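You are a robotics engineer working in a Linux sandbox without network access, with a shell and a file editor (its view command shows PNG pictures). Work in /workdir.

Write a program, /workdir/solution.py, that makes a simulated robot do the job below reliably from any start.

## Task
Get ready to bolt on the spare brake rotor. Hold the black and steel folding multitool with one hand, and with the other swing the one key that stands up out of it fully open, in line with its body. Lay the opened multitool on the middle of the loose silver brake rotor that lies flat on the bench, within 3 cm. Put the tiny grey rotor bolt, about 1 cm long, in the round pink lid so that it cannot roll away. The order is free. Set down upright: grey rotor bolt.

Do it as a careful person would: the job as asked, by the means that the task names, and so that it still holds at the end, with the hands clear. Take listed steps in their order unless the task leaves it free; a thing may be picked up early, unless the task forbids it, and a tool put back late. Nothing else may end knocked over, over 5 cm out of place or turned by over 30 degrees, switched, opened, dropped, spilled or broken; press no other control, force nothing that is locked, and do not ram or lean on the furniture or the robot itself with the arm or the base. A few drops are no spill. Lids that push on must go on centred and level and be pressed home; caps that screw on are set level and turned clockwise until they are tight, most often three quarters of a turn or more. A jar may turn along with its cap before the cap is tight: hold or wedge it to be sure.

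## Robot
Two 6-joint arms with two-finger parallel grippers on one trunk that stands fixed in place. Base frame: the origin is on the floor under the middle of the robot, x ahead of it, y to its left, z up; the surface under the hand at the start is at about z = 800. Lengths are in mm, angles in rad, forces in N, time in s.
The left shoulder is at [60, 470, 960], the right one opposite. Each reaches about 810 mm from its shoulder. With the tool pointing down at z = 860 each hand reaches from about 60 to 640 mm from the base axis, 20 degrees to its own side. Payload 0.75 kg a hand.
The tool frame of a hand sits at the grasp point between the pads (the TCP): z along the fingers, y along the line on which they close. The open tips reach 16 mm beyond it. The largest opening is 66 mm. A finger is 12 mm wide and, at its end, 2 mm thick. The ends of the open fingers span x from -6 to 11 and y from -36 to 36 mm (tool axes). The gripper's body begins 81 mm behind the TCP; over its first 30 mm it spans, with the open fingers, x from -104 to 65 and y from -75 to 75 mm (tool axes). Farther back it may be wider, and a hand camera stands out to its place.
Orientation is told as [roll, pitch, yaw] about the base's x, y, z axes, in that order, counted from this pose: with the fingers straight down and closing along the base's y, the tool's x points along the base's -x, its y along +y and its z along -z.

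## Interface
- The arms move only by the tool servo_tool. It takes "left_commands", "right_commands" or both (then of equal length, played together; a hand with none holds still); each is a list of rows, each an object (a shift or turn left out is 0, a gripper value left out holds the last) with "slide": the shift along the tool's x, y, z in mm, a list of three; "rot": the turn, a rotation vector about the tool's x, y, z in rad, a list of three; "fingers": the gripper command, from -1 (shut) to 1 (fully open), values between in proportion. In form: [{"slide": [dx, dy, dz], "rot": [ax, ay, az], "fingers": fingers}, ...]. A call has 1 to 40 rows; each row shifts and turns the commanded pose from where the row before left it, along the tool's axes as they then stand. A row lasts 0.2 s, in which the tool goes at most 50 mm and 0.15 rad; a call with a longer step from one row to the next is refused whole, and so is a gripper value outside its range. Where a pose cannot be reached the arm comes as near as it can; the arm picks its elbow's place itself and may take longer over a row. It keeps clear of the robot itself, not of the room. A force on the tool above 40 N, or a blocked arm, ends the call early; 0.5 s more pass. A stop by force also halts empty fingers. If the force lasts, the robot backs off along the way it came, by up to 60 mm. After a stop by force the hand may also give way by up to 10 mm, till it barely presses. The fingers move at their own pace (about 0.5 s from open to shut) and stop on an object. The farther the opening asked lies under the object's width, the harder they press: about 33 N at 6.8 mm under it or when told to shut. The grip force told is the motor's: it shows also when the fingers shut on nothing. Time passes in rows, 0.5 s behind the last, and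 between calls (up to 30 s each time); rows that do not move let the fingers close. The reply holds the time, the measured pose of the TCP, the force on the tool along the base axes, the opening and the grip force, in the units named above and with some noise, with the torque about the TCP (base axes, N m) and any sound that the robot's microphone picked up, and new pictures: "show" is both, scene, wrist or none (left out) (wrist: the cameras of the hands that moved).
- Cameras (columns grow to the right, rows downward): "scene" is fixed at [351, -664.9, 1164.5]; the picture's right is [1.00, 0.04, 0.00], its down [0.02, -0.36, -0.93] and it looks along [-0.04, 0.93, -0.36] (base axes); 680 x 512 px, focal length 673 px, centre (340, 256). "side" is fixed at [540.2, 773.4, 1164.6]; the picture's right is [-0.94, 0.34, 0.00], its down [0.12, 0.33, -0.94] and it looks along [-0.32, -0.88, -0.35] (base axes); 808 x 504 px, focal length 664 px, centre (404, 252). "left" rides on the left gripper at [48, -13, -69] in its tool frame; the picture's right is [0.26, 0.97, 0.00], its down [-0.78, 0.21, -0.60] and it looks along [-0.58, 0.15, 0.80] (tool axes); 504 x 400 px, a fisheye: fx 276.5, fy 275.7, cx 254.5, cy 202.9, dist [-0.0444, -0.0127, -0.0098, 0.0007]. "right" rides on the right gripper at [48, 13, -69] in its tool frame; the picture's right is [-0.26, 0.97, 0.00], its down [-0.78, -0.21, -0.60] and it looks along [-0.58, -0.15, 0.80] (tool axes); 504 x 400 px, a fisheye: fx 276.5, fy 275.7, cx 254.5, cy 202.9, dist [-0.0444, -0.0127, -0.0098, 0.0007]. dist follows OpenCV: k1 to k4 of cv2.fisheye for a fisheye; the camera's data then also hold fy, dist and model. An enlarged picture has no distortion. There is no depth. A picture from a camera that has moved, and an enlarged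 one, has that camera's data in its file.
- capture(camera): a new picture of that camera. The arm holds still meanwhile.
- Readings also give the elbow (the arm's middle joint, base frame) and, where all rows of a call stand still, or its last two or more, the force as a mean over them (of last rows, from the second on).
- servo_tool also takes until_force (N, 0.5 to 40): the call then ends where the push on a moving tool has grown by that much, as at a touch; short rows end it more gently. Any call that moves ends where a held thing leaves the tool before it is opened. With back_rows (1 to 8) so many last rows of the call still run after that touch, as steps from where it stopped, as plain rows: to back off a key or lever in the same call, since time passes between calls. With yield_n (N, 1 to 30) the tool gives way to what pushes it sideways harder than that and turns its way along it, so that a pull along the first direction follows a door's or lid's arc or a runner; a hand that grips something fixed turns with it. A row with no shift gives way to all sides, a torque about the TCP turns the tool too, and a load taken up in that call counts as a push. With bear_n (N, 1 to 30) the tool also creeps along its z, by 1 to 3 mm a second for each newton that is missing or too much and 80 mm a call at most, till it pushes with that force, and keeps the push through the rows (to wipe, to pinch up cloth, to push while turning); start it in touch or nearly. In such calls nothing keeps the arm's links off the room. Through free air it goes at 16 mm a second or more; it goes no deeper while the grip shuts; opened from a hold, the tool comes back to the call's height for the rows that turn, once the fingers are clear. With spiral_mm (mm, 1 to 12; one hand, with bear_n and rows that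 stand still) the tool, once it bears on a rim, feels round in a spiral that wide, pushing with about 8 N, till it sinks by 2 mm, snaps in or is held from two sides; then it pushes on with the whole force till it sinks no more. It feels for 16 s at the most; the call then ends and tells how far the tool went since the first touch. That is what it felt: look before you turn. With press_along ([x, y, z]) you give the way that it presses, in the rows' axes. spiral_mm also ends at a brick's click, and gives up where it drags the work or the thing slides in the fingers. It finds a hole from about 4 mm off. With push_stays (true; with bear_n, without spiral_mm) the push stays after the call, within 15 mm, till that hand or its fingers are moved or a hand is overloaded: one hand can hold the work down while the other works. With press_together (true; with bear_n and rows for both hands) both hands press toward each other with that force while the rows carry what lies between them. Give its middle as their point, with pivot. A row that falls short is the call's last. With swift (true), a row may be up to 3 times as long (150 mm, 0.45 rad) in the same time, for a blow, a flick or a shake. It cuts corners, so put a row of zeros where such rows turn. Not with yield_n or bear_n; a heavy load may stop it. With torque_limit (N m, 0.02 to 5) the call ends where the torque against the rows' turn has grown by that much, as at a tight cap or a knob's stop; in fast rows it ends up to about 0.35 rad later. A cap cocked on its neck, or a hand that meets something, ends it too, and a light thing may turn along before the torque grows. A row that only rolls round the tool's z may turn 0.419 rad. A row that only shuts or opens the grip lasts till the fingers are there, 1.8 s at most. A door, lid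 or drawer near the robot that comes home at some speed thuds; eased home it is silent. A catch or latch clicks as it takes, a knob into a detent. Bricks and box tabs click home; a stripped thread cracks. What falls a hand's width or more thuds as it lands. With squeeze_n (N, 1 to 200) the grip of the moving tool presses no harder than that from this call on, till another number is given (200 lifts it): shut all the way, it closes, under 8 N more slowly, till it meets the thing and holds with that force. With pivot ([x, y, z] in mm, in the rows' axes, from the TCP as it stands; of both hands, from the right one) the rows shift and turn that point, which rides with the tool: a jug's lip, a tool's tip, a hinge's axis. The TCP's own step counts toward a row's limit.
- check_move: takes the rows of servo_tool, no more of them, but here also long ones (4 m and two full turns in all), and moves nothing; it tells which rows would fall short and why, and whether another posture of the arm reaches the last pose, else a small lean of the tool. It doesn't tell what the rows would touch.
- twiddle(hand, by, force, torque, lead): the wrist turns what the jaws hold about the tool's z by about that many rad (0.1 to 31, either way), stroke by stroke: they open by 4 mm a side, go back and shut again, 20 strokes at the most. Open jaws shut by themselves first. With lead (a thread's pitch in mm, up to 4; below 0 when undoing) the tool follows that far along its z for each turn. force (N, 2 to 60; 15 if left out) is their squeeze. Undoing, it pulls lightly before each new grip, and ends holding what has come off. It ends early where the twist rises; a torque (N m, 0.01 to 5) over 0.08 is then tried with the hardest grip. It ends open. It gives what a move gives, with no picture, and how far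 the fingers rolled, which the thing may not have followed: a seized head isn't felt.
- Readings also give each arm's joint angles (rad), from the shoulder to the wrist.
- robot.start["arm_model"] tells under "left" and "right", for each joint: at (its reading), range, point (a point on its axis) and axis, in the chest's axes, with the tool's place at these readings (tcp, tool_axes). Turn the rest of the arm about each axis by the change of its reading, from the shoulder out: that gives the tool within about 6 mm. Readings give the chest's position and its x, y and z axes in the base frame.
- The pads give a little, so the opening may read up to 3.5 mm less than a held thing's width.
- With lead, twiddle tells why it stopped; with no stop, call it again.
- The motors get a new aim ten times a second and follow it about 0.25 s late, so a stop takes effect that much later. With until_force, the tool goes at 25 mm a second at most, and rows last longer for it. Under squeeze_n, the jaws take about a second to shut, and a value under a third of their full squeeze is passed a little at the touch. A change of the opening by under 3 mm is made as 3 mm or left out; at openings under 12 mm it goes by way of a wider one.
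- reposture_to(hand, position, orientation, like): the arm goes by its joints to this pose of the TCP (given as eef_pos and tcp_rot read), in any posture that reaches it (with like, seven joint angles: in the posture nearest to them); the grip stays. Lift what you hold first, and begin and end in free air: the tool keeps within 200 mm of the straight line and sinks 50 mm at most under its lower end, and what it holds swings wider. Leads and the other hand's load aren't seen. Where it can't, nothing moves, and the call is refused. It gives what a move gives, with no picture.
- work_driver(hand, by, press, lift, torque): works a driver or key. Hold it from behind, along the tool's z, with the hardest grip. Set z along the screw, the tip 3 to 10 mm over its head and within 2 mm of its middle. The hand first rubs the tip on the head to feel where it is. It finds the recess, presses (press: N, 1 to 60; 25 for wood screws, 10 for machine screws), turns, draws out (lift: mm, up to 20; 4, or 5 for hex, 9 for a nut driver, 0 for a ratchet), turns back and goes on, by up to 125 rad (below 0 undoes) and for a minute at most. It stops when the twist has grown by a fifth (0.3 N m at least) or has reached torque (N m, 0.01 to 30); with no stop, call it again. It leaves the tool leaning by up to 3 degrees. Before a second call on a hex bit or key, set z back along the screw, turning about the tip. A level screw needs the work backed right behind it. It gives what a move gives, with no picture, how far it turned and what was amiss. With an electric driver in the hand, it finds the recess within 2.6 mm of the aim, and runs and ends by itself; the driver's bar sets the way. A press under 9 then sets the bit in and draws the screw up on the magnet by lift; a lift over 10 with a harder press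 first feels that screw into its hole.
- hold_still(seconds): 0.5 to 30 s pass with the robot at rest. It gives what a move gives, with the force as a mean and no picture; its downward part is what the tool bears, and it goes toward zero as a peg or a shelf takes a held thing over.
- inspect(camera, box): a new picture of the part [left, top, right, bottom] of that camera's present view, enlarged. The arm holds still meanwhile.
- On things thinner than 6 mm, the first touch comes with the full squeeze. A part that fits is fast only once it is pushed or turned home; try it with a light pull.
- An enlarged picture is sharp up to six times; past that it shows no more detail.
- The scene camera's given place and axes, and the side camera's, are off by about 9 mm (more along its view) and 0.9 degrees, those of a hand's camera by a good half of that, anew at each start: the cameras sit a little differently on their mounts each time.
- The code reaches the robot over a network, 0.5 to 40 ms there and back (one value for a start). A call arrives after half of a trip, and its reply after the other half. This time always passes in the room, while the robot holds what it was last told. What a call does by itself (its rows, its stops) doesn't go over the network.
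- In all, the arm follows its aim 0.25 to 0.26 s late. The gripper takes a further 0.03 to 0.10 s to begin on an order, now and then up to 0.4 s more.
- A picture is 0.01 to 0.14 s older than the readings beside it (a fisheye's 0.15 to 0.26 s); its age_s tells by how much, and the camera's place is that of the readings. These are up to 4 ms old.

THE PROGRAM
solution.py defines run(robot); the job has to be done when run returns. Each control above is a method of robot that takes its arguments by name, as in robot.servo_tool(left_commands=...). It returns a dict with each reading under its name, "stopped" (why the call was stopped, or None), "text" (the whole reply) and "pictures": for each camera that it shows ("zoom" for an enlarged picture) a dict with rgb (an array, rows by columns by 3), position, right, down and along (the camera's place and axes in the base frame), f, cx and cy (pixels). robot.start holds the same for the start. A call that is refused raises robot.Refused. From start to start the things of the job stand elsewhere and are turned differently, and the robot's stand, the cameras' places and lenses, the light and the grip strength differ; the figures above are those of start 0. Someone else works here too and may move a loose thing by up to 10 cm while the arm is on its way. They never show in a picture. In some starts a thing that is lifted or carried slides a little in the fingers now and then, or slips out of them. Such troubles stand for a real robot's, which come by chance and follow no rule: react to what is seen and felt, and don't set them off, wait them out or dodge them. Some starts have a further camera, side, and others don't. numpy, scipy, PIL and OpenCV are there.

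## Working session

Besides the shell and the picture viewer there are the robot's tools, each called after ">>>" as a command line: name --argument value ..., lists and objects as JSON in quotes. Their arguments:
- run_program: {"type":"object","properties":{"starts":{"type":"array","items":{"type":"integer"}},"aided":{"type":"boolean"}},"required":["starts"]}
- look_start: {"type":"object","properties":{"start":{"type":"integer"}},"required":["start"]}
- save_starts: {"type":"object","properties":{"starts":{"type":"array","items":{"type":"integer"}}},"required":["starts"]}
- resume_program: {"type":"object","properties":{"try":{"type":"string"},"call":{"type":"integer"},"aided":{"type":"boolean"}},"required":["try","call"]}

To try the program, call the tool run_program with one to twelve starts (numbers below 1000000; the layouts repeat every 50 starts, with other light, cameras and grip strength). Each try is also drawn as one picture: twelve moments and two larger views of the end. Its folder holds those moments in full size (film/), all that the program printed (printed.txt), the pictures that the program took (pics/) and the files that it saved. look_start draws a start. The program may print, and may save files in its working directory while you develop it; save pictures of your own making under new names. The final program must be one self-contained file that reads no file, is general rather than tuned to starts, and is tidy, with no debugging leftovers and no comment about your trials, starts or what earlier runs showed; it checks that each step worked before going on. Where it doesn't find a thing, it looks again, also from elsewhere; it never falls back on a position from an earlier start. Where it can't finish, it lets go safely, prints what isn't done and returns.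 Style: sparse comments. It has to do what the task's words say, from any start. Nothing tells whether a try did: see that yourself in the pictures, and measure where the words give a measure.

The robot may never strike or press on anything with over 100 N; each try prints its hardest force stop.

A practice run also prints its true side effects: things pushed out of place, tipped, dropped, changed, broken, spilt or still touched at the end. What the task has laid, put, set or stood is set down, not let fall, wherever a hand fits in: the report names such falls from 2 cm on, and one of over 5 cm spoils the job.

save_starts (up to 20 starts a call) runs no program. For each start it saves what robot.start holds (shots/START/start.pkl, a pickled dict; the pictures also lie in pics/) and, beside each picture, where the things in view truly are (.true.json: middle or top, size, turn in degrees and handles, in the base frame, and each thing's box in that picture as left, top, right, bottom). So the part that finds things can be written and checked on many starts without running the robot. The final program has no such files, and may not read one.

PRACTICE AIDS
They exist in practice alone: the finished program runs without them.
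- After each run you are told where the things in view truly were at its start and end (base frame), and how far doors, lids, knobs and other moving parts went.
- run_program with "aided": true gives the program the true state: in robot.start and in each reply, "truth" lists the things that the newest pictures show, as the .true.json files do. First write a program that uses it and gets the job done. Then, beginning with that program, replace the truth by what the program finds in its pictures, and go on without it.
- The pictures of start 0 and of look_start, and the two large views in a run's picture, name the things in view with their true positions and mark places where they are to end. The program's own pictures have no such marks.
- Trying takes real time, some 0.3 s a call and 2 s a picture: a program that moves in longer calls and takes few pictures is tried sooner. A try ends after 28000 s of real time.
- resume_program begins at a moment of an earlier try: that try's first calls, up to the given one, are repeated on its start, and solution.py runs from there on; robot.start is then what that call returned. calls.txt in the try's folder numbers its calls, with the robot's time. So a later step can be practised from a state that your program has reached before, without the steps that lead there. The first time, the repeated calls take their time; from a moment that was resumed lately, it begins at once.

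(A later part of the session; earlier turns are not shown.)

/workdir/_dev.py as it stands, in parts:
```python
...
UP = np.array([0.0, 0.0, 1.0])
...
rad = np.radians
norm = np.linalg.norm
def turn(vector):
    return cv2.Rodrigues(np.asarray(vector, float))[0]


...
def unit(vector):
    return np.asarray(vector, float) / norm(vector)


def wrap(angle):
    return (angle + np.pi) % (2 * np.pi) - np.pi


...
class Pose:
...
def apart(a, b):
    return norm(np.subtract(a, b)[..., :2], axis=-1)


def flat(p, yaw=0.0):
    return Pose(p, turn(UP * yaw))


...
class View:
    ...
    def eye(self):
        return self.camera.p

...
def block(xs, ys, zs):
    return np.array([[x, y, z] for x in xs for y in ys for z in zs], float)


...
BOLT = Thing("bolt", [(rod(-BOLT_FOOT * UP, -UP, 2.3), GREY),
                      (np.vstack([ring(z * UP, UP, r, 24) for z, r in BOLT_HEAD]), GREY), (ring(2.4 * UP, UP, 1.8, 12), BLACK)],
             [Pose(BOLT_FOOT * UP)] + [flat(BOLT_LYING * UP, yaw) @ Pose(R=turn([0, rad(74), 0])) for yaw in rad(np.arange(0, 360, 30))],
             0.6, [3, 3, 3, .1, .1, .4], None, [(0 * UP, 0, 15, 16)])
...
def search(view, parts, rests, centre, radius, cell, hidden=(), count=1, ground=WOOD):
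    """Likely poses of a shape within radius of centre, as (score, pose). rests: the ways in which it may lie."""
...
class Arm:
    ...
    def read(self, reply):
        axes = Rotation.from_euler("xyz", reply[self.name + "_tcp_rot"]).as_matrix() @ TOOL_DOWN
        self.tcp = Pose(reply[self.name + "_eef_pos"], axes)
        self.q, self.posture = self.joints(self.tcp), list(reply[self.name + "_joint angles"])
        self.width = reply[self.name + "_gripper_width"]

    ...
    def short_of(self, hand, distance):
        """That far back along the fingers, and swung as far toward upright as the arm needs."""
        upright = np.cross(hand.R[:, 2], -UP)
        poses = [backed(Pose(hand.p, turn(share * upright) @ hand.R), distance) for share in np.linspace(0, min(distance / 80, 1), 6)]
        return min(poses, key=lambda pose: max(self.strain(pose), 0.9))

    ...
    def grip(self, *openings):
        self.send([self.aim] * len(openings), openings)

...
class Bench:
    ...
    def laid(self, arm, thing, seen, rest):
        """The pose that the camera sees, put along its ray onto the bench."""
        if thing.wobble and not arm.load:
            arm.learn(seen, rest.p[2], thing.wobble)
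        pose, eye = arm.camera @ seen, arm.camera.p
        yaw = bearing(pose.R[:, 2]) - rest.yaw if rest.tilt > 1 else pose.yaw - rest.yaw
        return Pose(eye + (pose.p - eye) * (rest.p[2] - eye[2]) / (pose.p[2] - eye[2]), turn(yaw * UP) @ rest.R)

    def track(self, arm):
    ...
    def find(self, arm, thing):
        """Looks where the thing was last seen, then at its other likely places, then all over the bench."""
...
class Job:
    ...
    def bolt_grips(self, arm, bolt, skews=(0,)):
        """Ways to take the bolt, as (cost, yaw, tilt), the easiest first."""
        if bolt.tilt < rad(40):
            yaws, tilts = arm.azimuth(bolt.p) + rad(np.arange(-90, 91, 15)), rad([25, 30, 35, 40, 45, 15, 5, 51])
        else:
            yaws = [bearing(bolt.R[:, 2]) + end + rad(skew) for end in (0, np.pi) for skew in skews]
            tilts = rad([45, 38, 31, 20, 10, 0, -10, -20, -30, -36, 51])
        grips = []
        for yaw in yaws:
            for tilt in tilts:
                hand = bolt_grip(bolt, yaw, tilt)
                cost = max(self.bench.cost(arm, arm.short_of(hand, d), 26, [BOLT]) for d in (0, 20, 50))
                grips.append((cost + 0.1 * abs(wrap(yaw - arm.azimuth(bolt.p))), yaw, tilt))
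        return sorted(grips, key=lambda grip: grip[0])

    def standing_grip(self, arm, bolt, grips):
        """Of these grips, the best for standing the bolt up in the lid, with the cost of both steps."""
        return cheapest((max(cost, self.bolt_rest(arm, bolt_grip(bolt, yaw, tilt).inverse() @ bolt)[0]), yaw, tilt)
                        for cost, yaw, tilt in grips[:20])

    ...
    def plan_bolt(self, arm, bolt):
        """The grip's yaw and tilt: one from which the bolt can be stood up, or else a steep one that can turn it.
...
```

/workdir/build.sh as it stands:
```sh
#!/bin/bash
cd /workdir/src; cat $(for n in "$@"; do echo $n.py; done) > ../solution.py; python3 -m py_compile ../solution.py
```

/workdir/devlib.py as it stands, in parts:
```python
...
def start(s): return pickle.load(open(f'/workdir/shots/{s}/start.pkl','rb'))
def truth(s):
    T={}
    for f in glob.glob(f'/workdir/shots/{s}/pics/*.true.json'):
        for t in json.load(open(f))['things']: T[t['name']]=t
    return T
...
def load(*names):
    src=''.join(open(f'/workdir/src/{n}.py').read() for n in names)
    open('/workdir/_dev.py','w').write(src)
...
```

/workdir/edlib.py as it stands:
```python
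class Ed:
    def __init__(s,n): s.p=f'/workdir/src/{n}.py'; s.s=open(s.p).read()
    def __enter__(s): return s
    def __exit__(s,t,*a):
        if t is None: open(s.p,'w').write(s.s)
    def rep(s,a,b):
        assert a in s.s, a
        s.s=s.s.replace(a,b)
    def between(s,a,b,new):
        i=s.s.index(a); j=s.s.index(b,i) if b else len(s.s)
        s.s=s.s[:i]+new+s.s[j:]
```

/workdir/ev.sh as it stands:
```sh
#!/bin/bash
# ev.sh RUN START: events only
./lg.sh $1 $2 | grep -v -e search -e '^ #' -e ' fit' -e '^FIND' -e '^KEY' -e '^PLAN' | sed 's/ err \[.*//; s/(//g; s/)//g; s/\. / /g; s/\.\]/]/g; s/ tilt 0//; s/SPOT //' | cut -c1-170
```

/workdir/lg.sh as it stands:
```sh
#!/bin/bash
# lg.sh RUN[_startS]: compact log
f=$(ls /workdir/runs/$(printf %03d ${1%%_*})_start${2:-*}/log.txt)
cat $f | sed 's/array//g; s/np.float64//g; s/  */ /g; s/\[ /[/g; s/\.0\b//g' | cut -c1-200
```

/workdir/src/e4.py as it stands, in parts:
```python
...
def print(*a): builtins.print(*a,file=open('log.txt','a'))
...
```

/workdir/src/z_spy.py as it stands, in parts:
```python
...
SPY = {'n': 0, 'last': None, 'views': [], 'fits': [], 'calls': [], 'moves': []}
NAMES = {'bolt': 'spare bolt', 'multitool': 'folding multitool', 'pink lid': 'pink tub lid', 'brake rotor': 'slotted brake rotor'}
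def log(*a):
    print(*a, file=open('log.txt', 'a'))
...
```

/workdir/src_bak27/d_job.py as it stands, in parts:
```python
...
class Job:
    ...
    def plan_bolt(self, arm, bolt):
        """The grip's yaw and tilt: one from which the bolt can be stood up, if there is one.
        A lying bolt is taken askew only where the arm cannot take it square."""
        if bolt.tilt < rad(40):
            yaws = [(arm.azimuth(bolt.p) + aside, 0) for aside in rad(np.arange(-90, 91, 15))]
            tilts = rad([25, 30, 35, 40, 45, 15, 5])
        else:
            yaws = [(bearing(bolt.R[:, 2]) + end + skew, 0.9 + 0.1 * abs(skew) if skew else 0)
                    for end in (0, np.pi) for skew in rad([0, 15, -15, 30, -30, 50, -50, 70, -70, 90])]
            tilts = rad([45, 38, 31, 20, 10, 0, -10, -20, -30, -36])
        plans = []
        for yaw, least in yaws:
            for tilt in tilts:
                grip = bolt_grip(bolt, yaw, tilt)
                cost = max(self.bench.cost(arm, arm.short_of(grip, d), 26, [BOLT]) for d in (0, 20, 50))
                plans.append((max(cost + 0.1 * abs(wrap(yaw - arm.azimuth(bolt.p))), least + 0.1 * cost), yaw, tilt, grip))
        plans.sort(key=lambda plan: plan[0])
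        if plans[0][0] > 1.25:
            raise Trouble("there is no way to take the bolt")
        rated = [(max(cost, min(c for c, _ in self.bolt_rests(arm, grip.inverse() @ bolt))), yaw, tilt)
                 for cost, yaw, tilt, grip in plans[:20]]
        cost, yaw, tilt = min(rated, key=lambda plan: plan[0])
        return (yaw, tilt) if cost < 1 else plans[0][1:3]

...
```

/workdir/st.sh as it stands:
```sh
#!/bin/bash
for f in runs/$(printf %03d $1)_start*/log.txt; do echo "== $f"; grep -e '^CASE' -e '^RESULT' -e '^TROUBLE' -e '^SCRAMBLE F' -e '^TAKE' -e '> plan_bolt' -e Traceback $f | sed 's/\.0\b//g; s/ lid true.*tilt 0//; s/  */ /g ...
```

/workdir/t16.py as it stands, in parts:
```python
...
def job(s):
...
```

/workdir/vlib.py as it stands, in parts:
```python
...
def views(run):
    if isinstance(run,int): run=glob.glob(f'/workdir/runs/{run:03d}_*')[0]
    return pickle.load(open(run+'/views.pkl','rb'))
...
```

View /workdir/v/a.png

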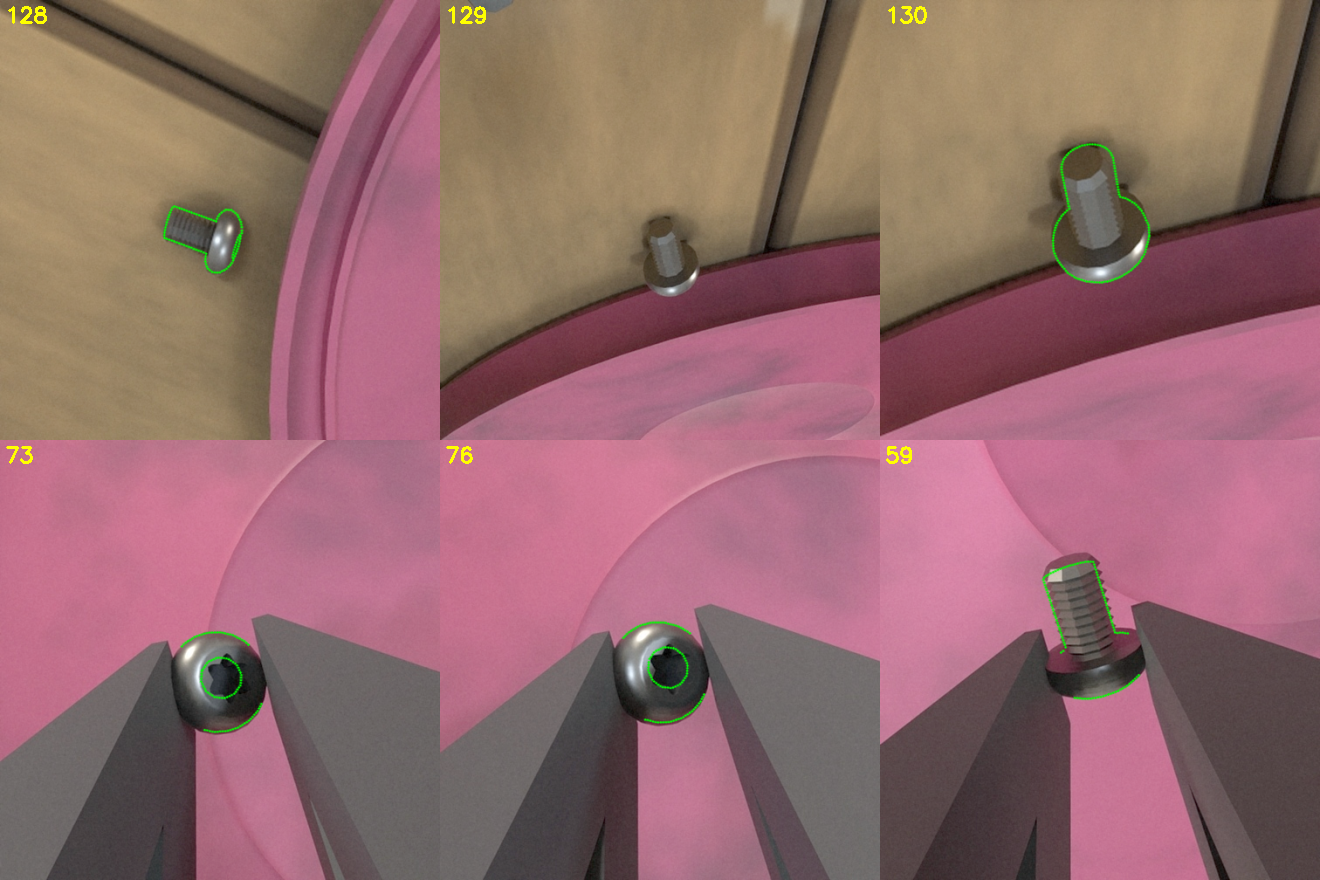

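```bash
cd /workdir; cat > t40.py <<'E'
from t16 import *
import re
for f in sorted(glob.glob('runs/0[012]*_start*/log.txt')):
    s=int(re.search(r'start(\d+)',f).group(1)); txt=open(f).read()
    first=txt.find('TAKE')
    for m in re.finditer(r'MOVED spare bolt \[(\S+), (\S+), 805.0\] \[(\S+), (\S+), (80[35]).0\] (\S+)',txt):
        a=np.array([float(m.group(1)),float(m.group(2)),800]); b=np.array([float(m.group(3)),float(m.group(4)),800])
        if np.linalg.norm(a-b)<25: continue
        J=job(s%50); K=J.bench.known
        print(f,a[:2],b[:2],m.group(5),'d %.0f'%np.linalg.norm(a-b),'lid %.0f'%(M.apart(b,K[M.LID].p)-97.5),'mt %.0f'%M.apart(b,K[M.MULTITOOL].p),'rotor %.0f'%(M.apart(b,K[M.ROTOR].p)-80))
o=[]
for s in range(50):
    T=truth(s); K=job(s).bench.known; b=np.array(T['spare bolt']['centre'])
    o.append((M.apart(b,K[M.LID].p)-97.5,M.apart(b,K[M.MULTITOOL].p)))
print(np.sort(np.array(o),0).T.round()[:,:12])
E
python3 t40.py; grep -n "key 68\|key 69" runs/036_start7/log.txt | head -3; python3 - <<'E'
import pickle
vs=pickle.load(open('/workdir/runs/036_start7/views.pkl','rb'))
last=None
for i,v in enumerate(vs):
    t=v['truth'].get('star key')
    if t and t['now']!=last: print(i,v['n'],t['now']); last=t['now']
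E
```

```text
runs/026_start28/log.txt [ 554. -152.] [550. -82.] 803 d 70 lid 80 mt 234 rotor 304
runs/026_start34/log.txt [ 541. -358.] [ 505. -292.] 803 d 75 lid 163 mt 173 rotor 413
runs/026_start47/log.txt [ 508. -198.] [ 556. -240.] 803 d 64 lid 174 mt 375 rotor 396
runs/026_start48/log.txt [ 453. -286.] [ 394. -300.] 803 d 61 lid 129 mt 179 rotor 475
runs/027_start16/log.txt [ 473. -141.] [ 444. -208.] 803 d 73 lid 74 mt 136 rotor 354
runs/028_start26/log.txt [ 501. -241.] [ 599. -241.] 803 d 98 lid 229 mt 212 rotor 317
runs/028_start33/log.txt [ 446. -181.] [ 399. -251.] 803 d 84 lid 145 mt 220 rotor 385
runs/029_start35/log.txt [ 462. -259.] [ 394. -232.] 803 d 73 lid 215 mt 416 rotor 431
runs/029_start40/log.txt [597. -89.] [692. -74.] 803 d 96 lid 193 mt 151 rotor 357
[[ 39.  41.  44.  48.  52.  62.  62.  64.  64.  65.  67.  67.]
 [ 59.  67.  71.  72.  90.  95. 102. 110. 112. 116. 136. 149.]]
0 5 70.0
116 330 69.8
118 338 68.6
120 344 68.3
```

```bash
cd /workdir; grep -A1 "^TAKE" runs/034_start40/log.txt runs/035_start40/log.txt | grep -o "w [0-9.]*$" | tr '\n' ' '; python3 - <<'E'
from edlib import Ed
with Ed('d_job') as e:
    e.rep("for d in (0, 18, 36) for points","for d in range(0, 73, 18) for points")
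    e.rep("        if not least < arm.width < most:\n","        if not least - GIVE < arm.width < most:\n")
    e.rep("        if arm.width < 3:\n","        if arm.width < 2:\n")
    e.rep("        if arm.load and arm.width > 3:\n","        if arm.load and arm.width > 2:\n")
    e.rep("ROUNDS = 12\n","ROUNDS = 12\nGIVE = 3.0  # of the pads\n")
    e.rep("""        for skews in ((0,), (15, -15), (30, -30), (50, -50), (70, -70, 90)):
            grips = self.bolt_grips(arm, bolt, skews)
            cost, yaw, tilt = self.standing_grip(arm, bolt, grips)
            if cost > 1:
                _, cost, yaw, tilt = min((max(grip[0], 0.7) + 0.3 * abs(grip[2] - 0.1), *grip) for grip in grips)
            if cost <= 1:
                return yaw, tilt
        cost, yaw, tilt = self.bolt_grips(arm, bolt, range(-75, 91, 15))[0]
        if cost > 1.3:
""","""        def steep(grips):
            return min(grips, key=lambda grip: max(grip[0], 0.7) + 0.4 * abs(grip[2] - 0.1))

        for skews in ((0,), (15, -15), (30, -30), (50, -50), (70, -70, 90)):
            grips = self.bolt_grips(arm, bolt, skews)
            for cost, yaw, tilt in (self.standing_grip(arm, bolt, grips), steep(grips)):
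                if cost <= 1:
                    return yaw, tilt
        cost, yaw, tilt = steep(self.bolt_grips(arm, bolt, range(-75, 91, 15)))
        if cost > 1.6:
""")
with Ed('c_arm') as e:
    e.rep("""block((-105,), (-25, 25), (-118,)), block((-117,), (-25, 25), (-138,))])""","""block((-65,), (-25, 25), (-102,)), block((-105,), (-25, 25), (-118,)), block((-117,), (-25, 25), (-138,))])""")
E
cat > t41.py <<'E'
from t16 import *
def lying(p,yaw): return M.flat([p[0],p[1],804.3],np.radians(yaw))@M.Pose(R=M.turn([0,np.radians(74),0]))
J=job(14); J.bench.known[M.LID]=M.Pose([410.5,-71.5,800])
for d in (103,105,107,110,114):
  o=[]
  for yaw in range(8,360,45):
    p=J.bench.known[M.LID].p+d*M.unit([28.5,-103,0])
    try: y,t=J.plan_bolt(J.right,lying(p,yaw)); o.append((round(np.degrees(M.wrap(y-np.radians(yaw)))),round(np.degrees(t))))
    except M.Trouble: o.append(None)
  print(d,o)
J=job(7); print(J.plan_bolt(J.right,lying([495,-232],129+180)),J.plan_bolt(J.right,lying([495,-232],129)))
J=job(40); print(J.plan_bolt(J.right,lying([699.5,-82],5)))
E
python3 t41.py
```

```text
w 3.4 w 3.1 w 3.4 w 0.0 w 0.0 w 0.0 103 [(90, 10), (45, 10), (0, 10), (-45, 10), (-90, 10), (-135, 10), (-180, 10), (135, 10)]
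105 [(90, 10), (45, 10), (0, 10), (-45, 10), (-90, 10), (-135, 10), (-180, 10), (135, 10)]
107 [(90, 20), (45, 20), (0, 20), (-45, 20), (-90, 20), (-135, 20), (-180, 20), (135, 20)]
110 [(90, 20), (50, 20), (0, 20), (-45, 20), (-90, 20), (-130, 20), (-180, 51), (135, 20)]
114 [(90, 10), (30, 31), (0, 10), (-30, 10), (-90, 10), (-150, 31), (-180, 45), (165, 51)]
(np.float64(-0.890117918517108), np.float64(-0.5235987755982988)) (np.float64(2.251474735072685), np.float64(0.17453292519943295))
(np.float64(0.6108652381980153), np.float64(0.8901179185171081))
```

```bash
cd /workdir; python3 - <<'E'
from edlib import Ed
with Ed('d_job') as e:
    e.rep("rad([25, 30, 35, 40, 45, 15, 5, 51])","rad([25, 30, 35, 40, 45, 15, 5])")
    e.rep("""                cost = max(self.bench.cost(arm, arm.short_of(hand, d), 26, [BOLT]) for d in (0, 20, 50))
                grips.append((cost + 0.1""","""                glancing = (tilt - rad(45)) / rad(6)
                cost = max(glancing, *(self.bench.cost(arm, arm.short_of(hand, d), 26, [BOLT]) for d in (0, 20, 50)))
                grips.append((cost + 0.1""")
    e.rep("""        return Pose(eye + (pose.p - eye) * (rest.p[2] - eye[2]) / (pose.p[2] - eye[2]), turn(yaw * UP) @ rest.R)
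""","""        if unit(eye - pose.p)[2] > 0.3:  # a flatter ray tells the distance worse than the thing's size does
            pose.p = eye + (pose.p - eye) * (rest.p[2] - eye[2]) / (pose.p[2] - eye[2])
        return Pose(np.append(pose.p[:2], rest.p[2]), turn(yaw * UP) @ rest.R)
""")
E
python3 t41.py; ./build.sh a_geom b_view c_arm d_job z_spy
```

```text
103 [(90, 10), (45, 10), (0, 10), (-45, 10), (-90, 10), (-135, 10), (-180, 10), (135, 10)]
105 [(90, 10), (45, 10), (0, 10), (-45, 10), (-90, 10), (-135, 10), (-180, 10), (135, 10)]
107 [(90, 20), (45, 20), (0, 20), (-45, 20), (-90, 20), (-135, 20), (-180, 20), (135, 20)]
110 [(90, 20), (50, 20), (0, 20), (-45, 20), (-90, 20), (-130, 20), (-180, 45), (135, 20)]
114 [(90, 10), (30, 31), (0, 10), (-30, 10), (-90, 10), (-150, 31), (-180, 45), (165, 45)]
(np.float64(-0.890117918517108), np.float64(-0.5235987755982988)) (np.float64(2.251474735072685), np.float64(0.17453292519943295))
(np.float64(0.6108652381980153), np.float64(0.8901179185171081))
```

>>> resume_program --try "029_start40" --call 33 --aided true

```text
start 40: the program ran to its end; ended at 473 s after 273 calls; force stops 0; side effects: none; picture: runs/037_start40/film.png
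truly, at the start (base frame, mm): folding multitool middle [572.0, 18.0, 807.0], turned -90.0 degrees; star key middle [580.0, -8.0, 821.0], turned to 70.0 degrees (shut 0.0, open 180.0); slotted brake rotor middle [407.0, 257.0, 801.0], turned 130.0 degrees; spare bolt middle [597.0, -89.0, 805.0], turned 166.0 degrees; pink lid top [405.0, -30.0, 802.0], turned 8.0 degrees; pink tub lid middle [405.0, -30.0, 806.0], turned 8.0 degrees; four millimetre key middle [564.0, 33.0, 807.0], turned to -0.0 degrees (shut 0.0, open 180.0); three millimetre key middle [559.0, -1.0, 807.0], turned to -0.0 degrees (shut 0.0, open 180.0); five millimetre key middle [575.0, 31.0, 807.0], turned to -0.0 degrees (shut 0.0, open 180.0); cross-head key middle [569.0, 0.0, 807.0], turned to -0.0 degrees (shut 0.0, open 180.0); thinnest hex key middle [585.0, 40.0, 807.0], turned to -0.0 degrees (shut 0.0, open 180.0)
truly, at the end (base frame, mm): folding multitool middle [408.0, 264.0, 809.0], turned -90.0 degrees; star key middle [417.0, 218.0, 809.0], turned to 180.0 degrees (shut 0.0, open 180.0); slotted brake rotor middle [407.0, 257.0, 801.0], turned 130.0 degrees; spare bolt middle [388.0, -45.0, 807.0], turned 166.0 degrees; pink lid top [406.0, -29.0, 802.0], turned 8.0 degrees; four millimetre key middle [400.0, 279.0, 809.0], turned to -0.0 degrees (shut 0.0, open 180.0); five millimetre key middle [411.0, 276.0, 809.0], turned to -0.0 degrees (shut 0.0, open 180.0); thinnest hex key middle [422.0, 285.0, 809.0], turned to -0.0 degrees (shut 0.0, open 180.0); three millimetre key middle [395.0, 244.0, 809.0], turned to -0.0 degrees (shut 0.0, open 180.0); cross-head key middle [406.0, 246.0, 809.0], turned to -0.0 degrees (shut 0.0, open 180.0); pink rag middle [674.0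, -424.0, 816.0], its own corners [[675.0, -273.0, 803.0], [653.0, -524.0, 803.0], [656.0, -567.0, 806.0], [787.0, -358.0, 808.0]], 38% lying open; green star driver middle [430.0, 829.0, 806.0], turned -90.0 degrees
truly, parts that move: star key turns from 0 (shut) to 180 (open) degrees: 70 at the start, 70 to 180 on the way, 180 at the end; four millimetre key turns from 0 (shut) to 180 (open) degrees: -0 at the start, -0 to -0 on the way, -0 at the end; three millimetre key turns from 0 (shut) to 180 (open) degrees: -0 at the start, -0 to -0 on the way, -0 at the end; five millimetre key turns from 0 (shut) to 180 (open) degrees: -0 at the start, -0 to -0 on the way, -0 at the end; cross-head key turns from 0 (shut) to 180 (open) degrees: -0 at the start, -0 to -0 on the way, -0 at the end; thinnest hex key turns from 0 (shut) to 180 (open) degrees: -0 at the start, -0 to -0 on the way, -0 at the end; pliers handle turns from 0 (shut) to 32 (open) degrees: 0 at the start, 0 to 0 on the way, 0 at the end
```

```bash
cd /workdir; ./ev.sh 37 40 | sed -n 8,32p; ./build.sh a_geom b_view c_arm d_job z_spy z_stress
```

```text
 right bolt [699.6, -82 , 804.3], 5, 74 true [692, -74, 803] yaw 131 tilt 74
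 -> plan_bolt [0.62, 0.89]
 right bolt [699.6, -82.7, 804.3], 5, 74 true [692, -74, 803] yaw 131 tilt 74
 -> plan_bolt [0.62, 0.89]
 right bolt [698.4, -83.5, 804.3], 7, 74 true [692, -74, 803] yaw 131 tilt 74
 right bolt [700.5, -82.5, 804.3], 5, 74 true [692, -74, 803] yaw 131 tilt 74
FEEL_FLOOR #29 t103 [704.1 -79.9 804.7] 800
 right bolt None true [692, -74, 803] yaw 131 tilt 74
TAKE #41 t116 right bolt [700.5 -82.5 804.3] 
CARRY #42 t119 right [397.6 -54.4 807.4]
 HELD v16 [0.71] change [0.7 0.2 0.8] [-2.7 2.3 -0.2] [2.9 -0 -1.8] at [395.4 -51.8 826.3] -74 74.5 true [390, -42, 826] yaw 52 tilt 74
 right pink lid [406.6, -34.4, 800 ], 0, 0 true [405, -30, 806] yaw 8
CARRY #47 t130 right [396.2 -51.6 807.4]
 HELD v19 [0.67] change [1.2 0.6 1.2] [-4.3 4.3 0.5] [2.9 -0 -1.8] at [391.9 -50.4 825.3] -30 74.2 true [384, -42, 826] yaw 98 tilt 73
 right pink lid [406.1, -38.4, 800 ], 0, 0 true [405, -30, 806] yaw 8
PUT_DOWN #51 t136 right [395.6 -55.6 807.4]
MOVED spare bolt [384, -42, 826] [384, -48, 812] 73
MOVED spare bolt [384, -48, 812] [384, -47, 809] 73
MOVED spare bolt [384, -47, 809] [384, -48, 806] 73
MOVED spare bolt [384, -48, 806] [386, -46, 805] 74
 -> bolt_step None
BOLT_STEP #59 t149
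 right pink lid [410.2, -34.5, 800 ], 0, 0 true [406, -30, 806] yaw 8
 right bolt [392.7, -52.1, 806.3], -26, 74 true [386, -46, 805] yaw 98 tilt 74
 -> plan_bolt [-0.46, 0.17]
```

>>> run_program --starts '[14,35,40,16,28,45]' --aided true

```text
start 14: the program ran to its end; ended at 380 s after 281 calls; force stops 0; side effects: none; picture: runs/038_start14/film.png
truly, at the start (base frame, mm): folding multitool middle [591.0, -39.0, 807.0], turned -90.0 degrees; star key middle [599.0, -65.0, 821.0], turned to 70.0 degrees (shut 0.0, open 180.0); slotted brake rotor middle [528.0, 150.0, 801.0], turned 8.0 degrees; spare bolt middle [374.0, -250.0, 805.0], turned 33.0 degrees; pink lid top [416.0, -80.0, 802.0], turned 2.0 degrees; pink tub lid middle [416.0, -80.0, 806.0], turned 2.0 degrees; four millimetre key middle [583.0, -24.0, 807.0], turned to -0.0 degrees (shut 0.0, open 180.0); three millimetre key middle [577.0, -58.0, 807.0], turned to -0.0 degrees (shut 0.0, open 180.0); five millimetre key middle [594.0, -27.0, 807.0], turned to -0.0 degrees (shut 0.0, open 180.0); thinnest hex key middle [604.0, -18.0, 807.0], turned to -0.0 degrees (shut 0.0, open 180.0); cross-head key middle [588.0, -57.0, 807.0], turned to -0.0 degrees (shut 0.0, open 180.0)
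truly, at the end (base frame, mm): folding multitool middle [591.0, -39.0, 807.0], turned -90.0 degrees; star key middle [599.0, -65.0, 821.0], turned to 70.0 degrees (shut 0.0, open 180.0); slotted brake rotor middle [528.0, 150.0, 801.0], turned 8.0 degrees; spare bolt middle [407.0, -100.0, 807.0], turned -29.0 degrees; pink lid top [416.0, -79.0, 802.0], turned 2.0 degrees; pink tub lid middle [416.0, -79.0, 806.0], turned 2.0 degrees; three millimetre key middle [577.0, -58.0, 807.0], turned to -0.0 degrees (shut 0.0, open 180.0); cross-head key middle [588.0, -57.0, 807.0], turned to -0.0 degrees (shut 0.0, open 180.0); four millimetre key middle [583.0, -24.0, 807.0], turned to -0.0 degrees (shut 0.0, open 180.0); five millimetre key middle [594.0, -27.0, 807.0], turned to -0.0 degrees (shut 0.0, open 180.0); thinnest hex key middle [604.0, -18.0, 807.0], turned to -0.0 degrees (shut 0.0, open 180.0); green star driver middle [430.0, 779.0, 806.0], turned -90.0 degrees
truly, parts that move: star key turns from 0 (shut) to 180 (open) degrees: 70 at the start, 70 to 70 on the way, 70 at the end; four millimetre key turns from 0 (shut) to 180 (open) degrees: -0 at the start, -0 to -0 on the way, -0 at the end; three millimetre key turns from 0 (shut) to 180 (open) degrees: -0 at the start, -0 to -0 on the way, -0 at the end; five millimetre key turns from 0 (shut) to 180 (open) degrees: -0 at the start, -0 to -0 on the way, -0 at the end; thinnest hex key turns from 0 (shut) to 180 (open) degrees: -0 at the start, -0 to -0 on the way, -0 at the end; cross-head key turns from 0 (shut) to 180 (open) degrees: -0 at the start, -0 to -0 on the way, -0 at the end; pliers handle turns from 0 (shut) to 32 (open) degrees: 0 at the start, 0 to 0 on the way, 0 at the end

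start 35: the program ran to its end; ended at 610 s after 444 calls; force stops 0; side effects: none; picture: runs/038_start35/film.png
truly, at the start (base frame, mm): folding multitool middle [510.0, 168.0, 807.0], turned -90.0 degrees; star key middle [518.0, 142.0, 821.0], turned to 70.0 degrees (shut 0.0, open 180.0); slotted brake rotor middle [349.0, 277.0, 801.0], turned 84.0 degrees; spare bolt middle [462.0, -259.0, 805.0], turned 96.0 degrees; pink lid top [352.0, 78.0, 802.0], turned 91.0 degrees; four millimetre key middle [502.0, 183.0, 807.0], turned to -0.0 degrees (shut 0.0, open 180.0); five millimetre key middle [513.0, 181.0, 807.0], turned to -0.0 degrees (shut 0.0, open 180.0); three millimetre key middle [497.0, 149.0, 807.0], turned to -0.0 degrees (shut 0.0, open 180.0); thinnest hex key middle [523.0, 190.0, 807.0], turned to -0.0 degrees (shut 0.0, open 180.0); cross-head key middle [507.0, 150.0, 807.0], turned to -0.0 degrees (shut 0.0, open 180.0); pink tub lid middle [352.0, 78.0, 806.0], turned 91.0 degrees
truly, at the end (base frame, mm): folding multitool middle [510.0, 168.0, 807.0], turned -90.0 degrees; star key middle [518.0, 142.0, 821.0], turned to 70.0 degrees (shut 0.0, open 180.0); slotted brake rotor middle [349.0, 277.0, 801.0], turned 84.0 degrees; spare bolt middle [336.0, 35.0, 807.0], turned -171.0 degrees; pink lid top [356.0, 73.0, 802.0], turned 92.0 degrees; pink tub lid middle [356.0, 73.0, 806.0], turned 92.0 degrees; three millimetre key middle [497.0, 149.0, 807.0], turned to -0.0 degrees (shut 0.0, open 180.0); cross-head key middle [507.0, 150.0, 807.0], turned to -0.0 degrees (shut 0.0, open 180.0); four millimetre key middle [502.0, 183.0, 807.0], turned to -0.0 degrees (shut 0.0, open 180.0); five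 millimetre key middle [513.0, 181.0, 807.0], turned to -0.0 degrees (shut 0.0, open 180.0); thinnest hex key middle [523.0, 190.0, 807.0], turned to -0.0 degrees (shut 0.0, open 180.0)
truly, parts that move: star key turns from 0 (shut) to 180 (open) degrees: 70 at the start, 70 to 70 on the way, 70 at the end; four millimetre key turns from 0 (shut) to 180 (open) degrees: -0 at the start, -0 to -0 on the way, -0 at the end; five millimetre key turns from 0 (shut) to 180 (open) degrees: -0 at the start, -0 to -0 on the way, -0 at the end; three millimetre key turns from 0 (shut) to 180 (open) degrees: -0 at the start, -0 to -0 on the way, -0 at the end; thinnest hex key turns from 0 (shut) to 180 (open) degrees: -0 at the start, -0 to -0 on the way, -0 at the end; cross-head key turns from 0 (shut) to 180 (open) degrees: -0 at the start, -0 to -0 on the way, -0 at the end; pliers handle turns from 0 (shut) to 32 (open) degrees: 0 at the start, 0 to 0 on the way, 0 at the end

start 40: the program ran to its end; ended at 599 s after 407 calls; force stops 0; side effects: none; picture: runs/038_start40/film.png
truly, at the start (base frame, mm): folding multitool middle [572.0, 18.0, 807.0], turned -90.0 degrees; star key middle [580.0, -8.0, 821.0], turned to 70.0 degrees (shut 0.0, open 180.0); slotted brake rotor middle [407.0, 257.0, 801.0], turned 130.0 degrees; spare bolt middle [597.0, -89.0, 805.0], turned 166.0 degrees; pink lid top [405.0, -30.0, 802.0], turned 8.0 degrees; pink tub lid middle [405.0, -30.0, 806.0], turned 8.0 degrees; four millimetre key middle [564.0, 33.0, 807.0], turned to -0.0 degrees (shut 0.0, open 180.0); three millimetre key middle [559.0, -1.0, 807.0], turned to -0.0 degrees (shut 0.0, open 180.0); five millimetre key middle [575.0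, 31.0, 807.0], turned to -0.0 degrees (shut 0.0, open 180.0); cross-head key middle [569.0, 0.0, 807.0], turned to -0.0 degrees (shut 0.0, open 180.0); thinnest hex key middle [585.0, 40.0, 807.0], turned to -0.0 degrees (shut 0.0, open 180.0)
truly, at the end (base frame, mm): folding multitool middle [572.0, 18.0, 807.0], turned -90.0 degrees; star key middle [580.0, -8.0, 821.0], turned to 70.0 degrees (shut 0.0, open 180.0); slotted brake rotor middle [407.0, 257.0, 801.0], turned 130.0 degrees; spare bolt middle [388.0, -54.0, 807.0], turned -12.0 degrees; pink lid top [405.0, -38.0, 802.0], turned 7.0 degrees; pink tub lid middle [405.0, -38.0, 806.0], turned 7.0 degrees; three millimetre key middle [559.0, -1.0, 807.0], turned to -0.0 degrees (shut 0.0, open 180.0); cross-head key middle [569.0, 0.0, 807.0], turned to -0.0 degrees (shut 0.0, open 180.0); four millimetre key middle [564.0, 33.0, 807.0], turned to -0.0 degrees (shut 0.0, open 180.0); five millimetre key middle [575.0, 31.0, 807.0], turned to -0.0 degrees (shut 0.0, open 180.0); thinnest hex key middle [585.0, 40.0, 807.0], turned to -0.0 degrees (shut 0.0, open 180.0)
truly, parts that move: star key turns from 0 (shut) to 180 (open) degrees: 70 at the start, 70 to 70 on the way, 70 at the end; four millimetre key turns from 0 (shut) to 180 (open) degrees: -0 at the start, -0 to -0 on the way, -0 at the end; three millimetre key turns from 0 (shut) to 180 (open) degrees: -0 at the start, -0 to -0 on the way, -0 at the end; five millimetre key turns from 0 (shut) to 180 (open) degrees: -0 at the start, -0 to -0 on the way, -0 at the end; cross-head key turns from 0 (shut) to 180 (open) degrees: -0 at the start, -0 to -0 on the way, -0 at the end; thinnest hex key turns from 0 (shut) to 180 (open) degrees: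 -0 at the start, -0 to -0 on the way, -0 at the end; pliers handle turns from 0 (shut) to 32 (open) degrees: 0 at the start, 0 to 0 on the way, 0 at the end

start 16: the program ran to its end; ended at 363 s after 268 calls; force stops 0; side effects: none; picture: runs/038_start16/film.png
truly, at the start (base frame, mm): folding multitool middle [523.0, -97.0, 807.0], turned -90.0 degrees; star key middle [531.0, -123.0, 821.0], turned to 70.0 degrees (shut 0.0, open 180.0); slotted brake rotor middle [497.0, 223.0, 801.0], turned -158.0 degrees; spare bolt middle [473.0, -141.0, 805.0], turned -119.0 degrees; pink lid top [320.0, -89.0, 802.0], turned 101.0 degrees; pink tub lid middle [320.0, -89.0, 806.0], turned 101.0 degrees; four millimetre key middle [515.0, -82.0, 807.0], turned to -0.0 degrees (shut 0.0, open 180.0); five millimetre key middle [526.0, -85.0, 807.0], turned to -0.0 degrees (shut 0.0, open 180.0); thinnest hex key middle [536.0, -76.0, 807.0], turned to -0.0 degrees (shut 0.0, open 180.0); three millimetre key middle [509.0, -116.0, 807.0], turned to -0.0 degrees (shut 0.0, open 180.0); cross-head key middle [520.0, -115.0, 807.0], turned to -0.0 degrees (shut 0.0, open 180.0)
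truly, at the end (base frame, mm): folding multitool middle [523.0, -97.0, 807.0], turned -90.0 degrees; star key middle [531.0, -123.0, 821.0], turned to 70.0 degrees (shut 0.0, open 180.0); slotted brake rotor middle [497.0, 223.0, 801.0], turned -158.0 degrees; spare bolt middle [312.0, -103.0, 807.0], turned -86.0 degrees; pink lid top [323.0, -86.0, 802.0], turned 101.0 degrees; pink tub lid middle [323.0, -86.0, 806.0], turned 101.0 degrees; three millimetre key middle [509.0, -116.0, 807.0], turned to -0.0 degrees (shut 0.0, open 180.0); four millimetre key middle [515.0, -82.0, 807.0], turned to -0.0 degrees (shut 0.0, open 180.0); cross-head key middle [520.0, -115.0, 807.0], turned to -0.0 degrees (shut 0.0, open 180.0); five millimetre key middle [526.0, -85.0, 807.0], turned to -0.0 degrees (shut 0.0, open 180.0); thinnest hex key middle [536.0, -76.0, 807.0], turned to -0.0 degrees (shut 0.0, open 180.0); green star driver middle [380.0, 829.0, 806.0], turned -90.0 degrees
truly, parts that move: star key turns from 0 (shut) to 180 (open) degrees: 70 at the start, 70 to 70 on the way, 70 at the end; four millimetre key turns from 0 (shut) to 180 (open) degrees: -0 at the start, -0 to -0 on the way, -0 at the end; five millimetre key turns from 0 (shut) to 180 (open) degrees: -0 at the start, -0 to -0 on the way, -0 at the end; thinnest hex key turns from 0 (shut) to 180 (open) degrees: -0 at the start, -0 to -0 on the way, -0 at the end; three millimetre key turns from 0 (shut) to 180 (open) degrees: -0 at the start, -0 to -0 on the way, -0 at the end; cross-head key turns from 0 (shut) to 180 (open) degrees: -0 at the start, -0 to -0 on the way, -0 at the end; pliers handle turns from 0 (shut) to 32 (open) degrees: 0 at the start, 0 to 0 on the way, 0 at the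 end

start 28: the program ran to its end; ended at 525 s after 374 calls; force stops 0; side effects: none; picture: runs/038_start28/film.png
truly, at the start (base frame, mm): folding multitool middle [538.0, 152.0, 807.0], turned -90.0 degrees; star key middle [546.0, 126.0, 821.0], turned to 70.0 degrees (shut 0.0, open 180.0); slotted brake rotor middle [369.0, 257.0, 801.0], turned 18.0 degrees; spare bolt middle [554.0, -152.0, 805.0], turned -177.0 degrees; pink lid top [385.0, -17.0, 802.0], turned -98.0 degrees; pink tub lid middle [385.0, -17.0, 806.0], turned -98.0 degrees; four millimetre key middle [530.0, 167.0, 807.0], turned to -0.0 degrees (shut 0.0, open 180.0); five millimetre key middle [541.0, 164.0, 807.0], turned to -0.0 degrees (shut 0.0, open 180.0); thinnest hex key middle [552.0, 173.0, 807.0], turned to -0.0 degrees (shut 0.0, open 180.0); three millimetre key middle [525.0, 133.0, 807.0], turned to -0.0 degrees (shut 0.0, open 180.0); cross-head key middle [535.0, 134.0, 807.0], turned to -0.0 degrees (shut 0.0, open 180.0)
truly, at the end (base frame, mm): folding multitool middle [538.0, 152.0, 807.0], turned -90.0 degrees; star key middle [546.0, 126.0, 821.0], turned to 70.0 degrees (shut 0.0, open 180.0); slotted brake rotor middle [369.0, 257.0, 801.0], turned 18.0 degrees; spare bolt middle [368.0, -37.0, 807.0], turned 97.0 degrees; pink lid top [378.0, -16.0, 802.0], turned -98.0 degrees; pink tub lid middle [378.0, -16.0, 806.0], turned -98.0 degrees; three millimetre key middle [525.0, 133.0, 807.0], turned to -0.0 degrees (shut 0.0, open 180.0); cross-head key middle [535.0, 134.0, 807.0], turned to -0.0 degrees (shut 0.0, open 180.0); four millimetre key middle [530.0, 167.0, 807.0], turned to -0.0 degrees (shut 0.0, open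 180.0); five millimetre key middle [541.0, 164.0, 807.0], turned to -0.0 degrees (shut 0.0, open 180.0); thinnest hex key middle [552.0, 173.0, 807.0], turned to -0.0 degrees (shut 0.0, open 180.0)
truly, parts that move: star key turns from 0 (shut) to 180 (open) degrees: 70 at the start, 70 to 70 on the way, 70 at the end; four millimetre key turns from 0 (shut) to 180 (open) degrees: -0 at the start, -0 to -0 on the way, -0 at the end; five millimetre key turns from 0 (shut) to 180 (open) degrees: -0 at the start, -0 to -0 on the way, -0 at the end; thinnest hex key turns from 0 (shut) to 180 (open) degrees: -0 at the start, -0 to -0 on the way, -0 at the end; three millimetre key turns from 0 (shut) to 180 (open) degrees: -0 at the start, -0 to -0 on the way, -0 at the end; cross-head key turns from 0 (shut) to 180 (open) degrees: -0 at the start, -0 to -0 on the way, -0 at the end; pliers handle turns from 0 (shut) to 32 (open) degrees: 0 at the start, 0 to 0 on the way, 0 at the end

start 45: the program ran to its end; ended at 358 s after 274 calls; force stops 0; side effects: none; picture: runs/038_start45/film.png
truly, at the start (base frame, mm): folding multitool middle [522.0, 18.0, 807.0], turned -90.0 degrees; star key middle [530.0, -8.0, 821.0], turned to 70.0 degrees (shut 0.0, open 180.0); slotted brake rotor middle [437.0, 229.0, 801.0], turned 178.0 degrees; spare bolt middle [450.0, -375.0, 805.0], turned -53.0 degrees; pink lid top [348.0, -107.0, 802.0], turned -122.0 degrees; four millimetre key middle [514.0, 33.0, 807.0], turned to -0.0 degrees (shut 0.0, open 180.0); five millimetre key middle [525.0, 30.0, 807.0], turned to -0.0 degrees (shut 0.0, open 180.0); three millimetre key middle [508.0, -1.0, 807.0], turned to -0.0 degrees (shut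 0.0, open 180.0); thinnest hex key middle [536.0, 39.0, 807.0], turned to -0.0 degrees (shut 0.0, open 180.0); cross-head key middle [519.0, 0.0, 807.0], turned to -0.0 degrees (shut 0.0, open 180.0); pink tub lid middle [348.0, -107.0, 806.0], turned -122.0 degrees
truly, at the end (base frame, mm): folding multitool middle [522.0, 18.0, 807.0], turned -90.0 degrees; star key middle [530.0, -8.0, 821.0], turned to 70.0 degrees (shut 0.0, open 180.0); slotted brake rotor middle [437.0, 229.0, 801.0], turned 178.0 degrees; spare bolt middle [334.0, -121.0, 807.0], turned 35.0 degrees; pink lid top [350.0, -103.0, 802.0], turned -123.0 degrees; pink tub lid middle [350.0, -103.0, 806.0], turned -123.0 degrees; three millimetre key middle [508.0, -1.0, 807.0], turned to -0.0 degrees (shut 0.0, open 180.0); cross-head key middle [519.0, 0.0, 807.0], turned to -0.0 degrees (shut 0.0, open 180.0); four millimetre key middle [514.0, 33.0, 807.0], turned to -0.0 degrees (shut 0.0, open 180.0); five millimetre key middle [525.0, 30.0, 807.0], turned to -0.0 degrees (shut 0.0, open 180.0); thinnest hex key middle [536.0, 39.0, 807.0], turned to -0.0 degrees (shut 0.0, open 180.0); green star driver middle [380.0, 779.0, 806.0], turned -90.0 degrees
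truly, parts that move: star key turns from 0 (shut) to 180 (open) degrees: 70 at the start, 70 to 70 on the way, 70 at the end; four millimetre key turns from 0 (shut) to 180 (open) degrees: -0 at the start, -0 to -0 on the way, -0 at the end; five millimetre key turns from 0 (shut) to 180 (open) degrees: -0 at the start, -0 to -0 on the way, -0 at the end; three millimetre key turns from 0 (shut) to 180 (open) degrees: -0 at the start, -0 to -0 on the way, -0 at the end; thinnest hex key turns from 0 (shut) to 180 (open) degrees: -0 at the start, -0 to -0 on the way, -0 at the end; cross-head key turns from 0 (shut) to 180 (open) degrees: -0 at the start, -0 to -0 on the way, -0 at the end; pliers handle turns from 0 (shut) to 32 (open) degrees: 0 at the start, 0 to 0 on the way, 0 at the end; inner race turns from 0 (shut) to 360 (open) degrees: 0 at the start, 0 to 0 on the way, 0 at the end
```

```bash
cd /workdir; ./st.sh 38 | cut -c1-100; awk 'length>128{print FILENAME":"FNR": "length}' src/[a-d]_*.py
```

```text
== runs/038_start14/log.txt
CASE 0 true [421, -334, 803] yaw -25 tilt 74
   take #78 right [0.47,-0.52]
RESULT 0 true [401, -98, 807] yaw -31 tilt 0 troubles 0 calls 59
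CASE 1 true [440, -259, 803] yaw -3 tilt 74
   take #167 right [1.39,-0.52]
RESULT 1 true [404, -95, 807] yaw 36 tilt 0 troubles 0 calls 54
CASE 2 true [340, -308, 803] yaw -102 tilt 74
   take #256 right [-0.86,-0.52]
RESULT 2 true [407, -100, 807] yaw -29 tilt 0 troubles 0 calls 52
== runs/038_start16/log.txt
CASE 0 true [421, -209, 803] yaw -154 tilt 74
   take #77 right [4.48,0.54]
RESULT 0 true [306, -106, 807] yaw 86 tilt 0 troubles 0 calls 53
CASE 1 true [416, -214, 803] yaw -175 tilt 74
   take #163 right [5.46,0.66]
RESULT 1 true [310, -107, 807] yaw -168 tilt 0 troubles 0 calls 51
CASE 2 true [465, -194, 803] yaw 74 tilt 74
   take #243 right [-0.88,-0.52]
RESULT 2 true [312, -103, 807] yaw -86 tilt 0 troubles 0 calls 51
== runs/038_start28/log.txt
CASE 0 true [501, -118, 803] yaw -120 tilt 74
   take #70 right [1.98,0.17]
   take #124 right [1.82,0.66]
RESULT 0 true [363, -37, 807] yaw -69 tilt 0 troubles 0 calls 102
CASE 1 true [467, -117, 803] yaw 3 tilt 74
   take #207 right [1.63,0.17]
   take #256 right [1.83,0.66]
RESULT 1 true [362, -38, 807] yaw 19 tilt 0 troubles 0 calls 97
CASE 2 true [479, -155, 803] yaw -93 tilt 74
   take #349 right [-0.72,-0.52]
RESULT 2 true [368, -37, 807] yaw 97 tilt 0 troubles 0 calls 62
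== runs/038_start35/log.txt
CASE 0 true [491, -174, 803] yaw -175 tilt 74
   take #76 right [-1.41,-0.63]
RESULT 0 true [331, 39, 807] yaw -77 tilt 0 troubles 0 calls 55
CASE 1 true [462, -185, 803] yaw -58 tilt 74
   take #158 right [0.62,0.17]
   take #217 right [2.37,0.66]
   take #268 right [0.08,0.17]
   take #316 right [2.38,0.66]
RESULT 1 true [332, 33, 807] yaw -173 tilt 0 troubles 0 calls 210
CASE 2 true [521, -321, 803] yaw -169 tilt 74
   take #417 right [1.14,-0.52]
RESULT 2 true [336, 35, 807] yaw -171 tilt 0 troubles 0 calls 57
== runs/038_start40/log.txt
CASE 0 true [527, -124, 803] yaw 157 tilt 74
   take #75 right [1.03,0.17]
   take #121 right [6.28,0.66]
RESULT 0 true [393, -50, 807] yaw -122 tilt 0 troubles 0 calls 95
CASE 1 true [515, -99, 803] yaw 7 tilt 74
   take #205 right [5.73,0.66]
   take #249 right [0.93,0.17]
   take #297 right [6.11,0.66]
RESULT 1 true [394, -55, 807] yaw 58 tilt 0 troubles 0 calls 146
CASE 2 true [514, -160, 803] yaw -113 tilt 74
   take #382 right [-1.06,-0.52]
RESULT 2 true [388, -54, 807] yaw -12 tilt 0 troubles 0 calls 51
== runs/038_start45/log.txt
CASE 0 true [431, -304, 803] yaw -39 tilt 74
   take #73 right [0.78,-0.52]
RESULT 0 true [334, -126, 807] yaw -73 tilt 0 troubles 0 calls 53
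CASE 1 true [416, -316, 803] yaw -108 tilt 74
   take #154 right [-0.22,-0.52]
RESULT 1 true [333, -123, 807] yaw -119 tilt 0 troubles 0 calls 50
CASE 2 true [446, -278, 803] yaw -3 tilt 74
   take #251 right [5.29,0.66]
RESULT 2 true [334, -121, 807] yaw 35 tilt 0 troubles 0 calls 57
src/b_view.py:135: 137
src/b_view.py:141: 129
src/c_arm.py:196: 134
src/d_job.py:74: 131
```

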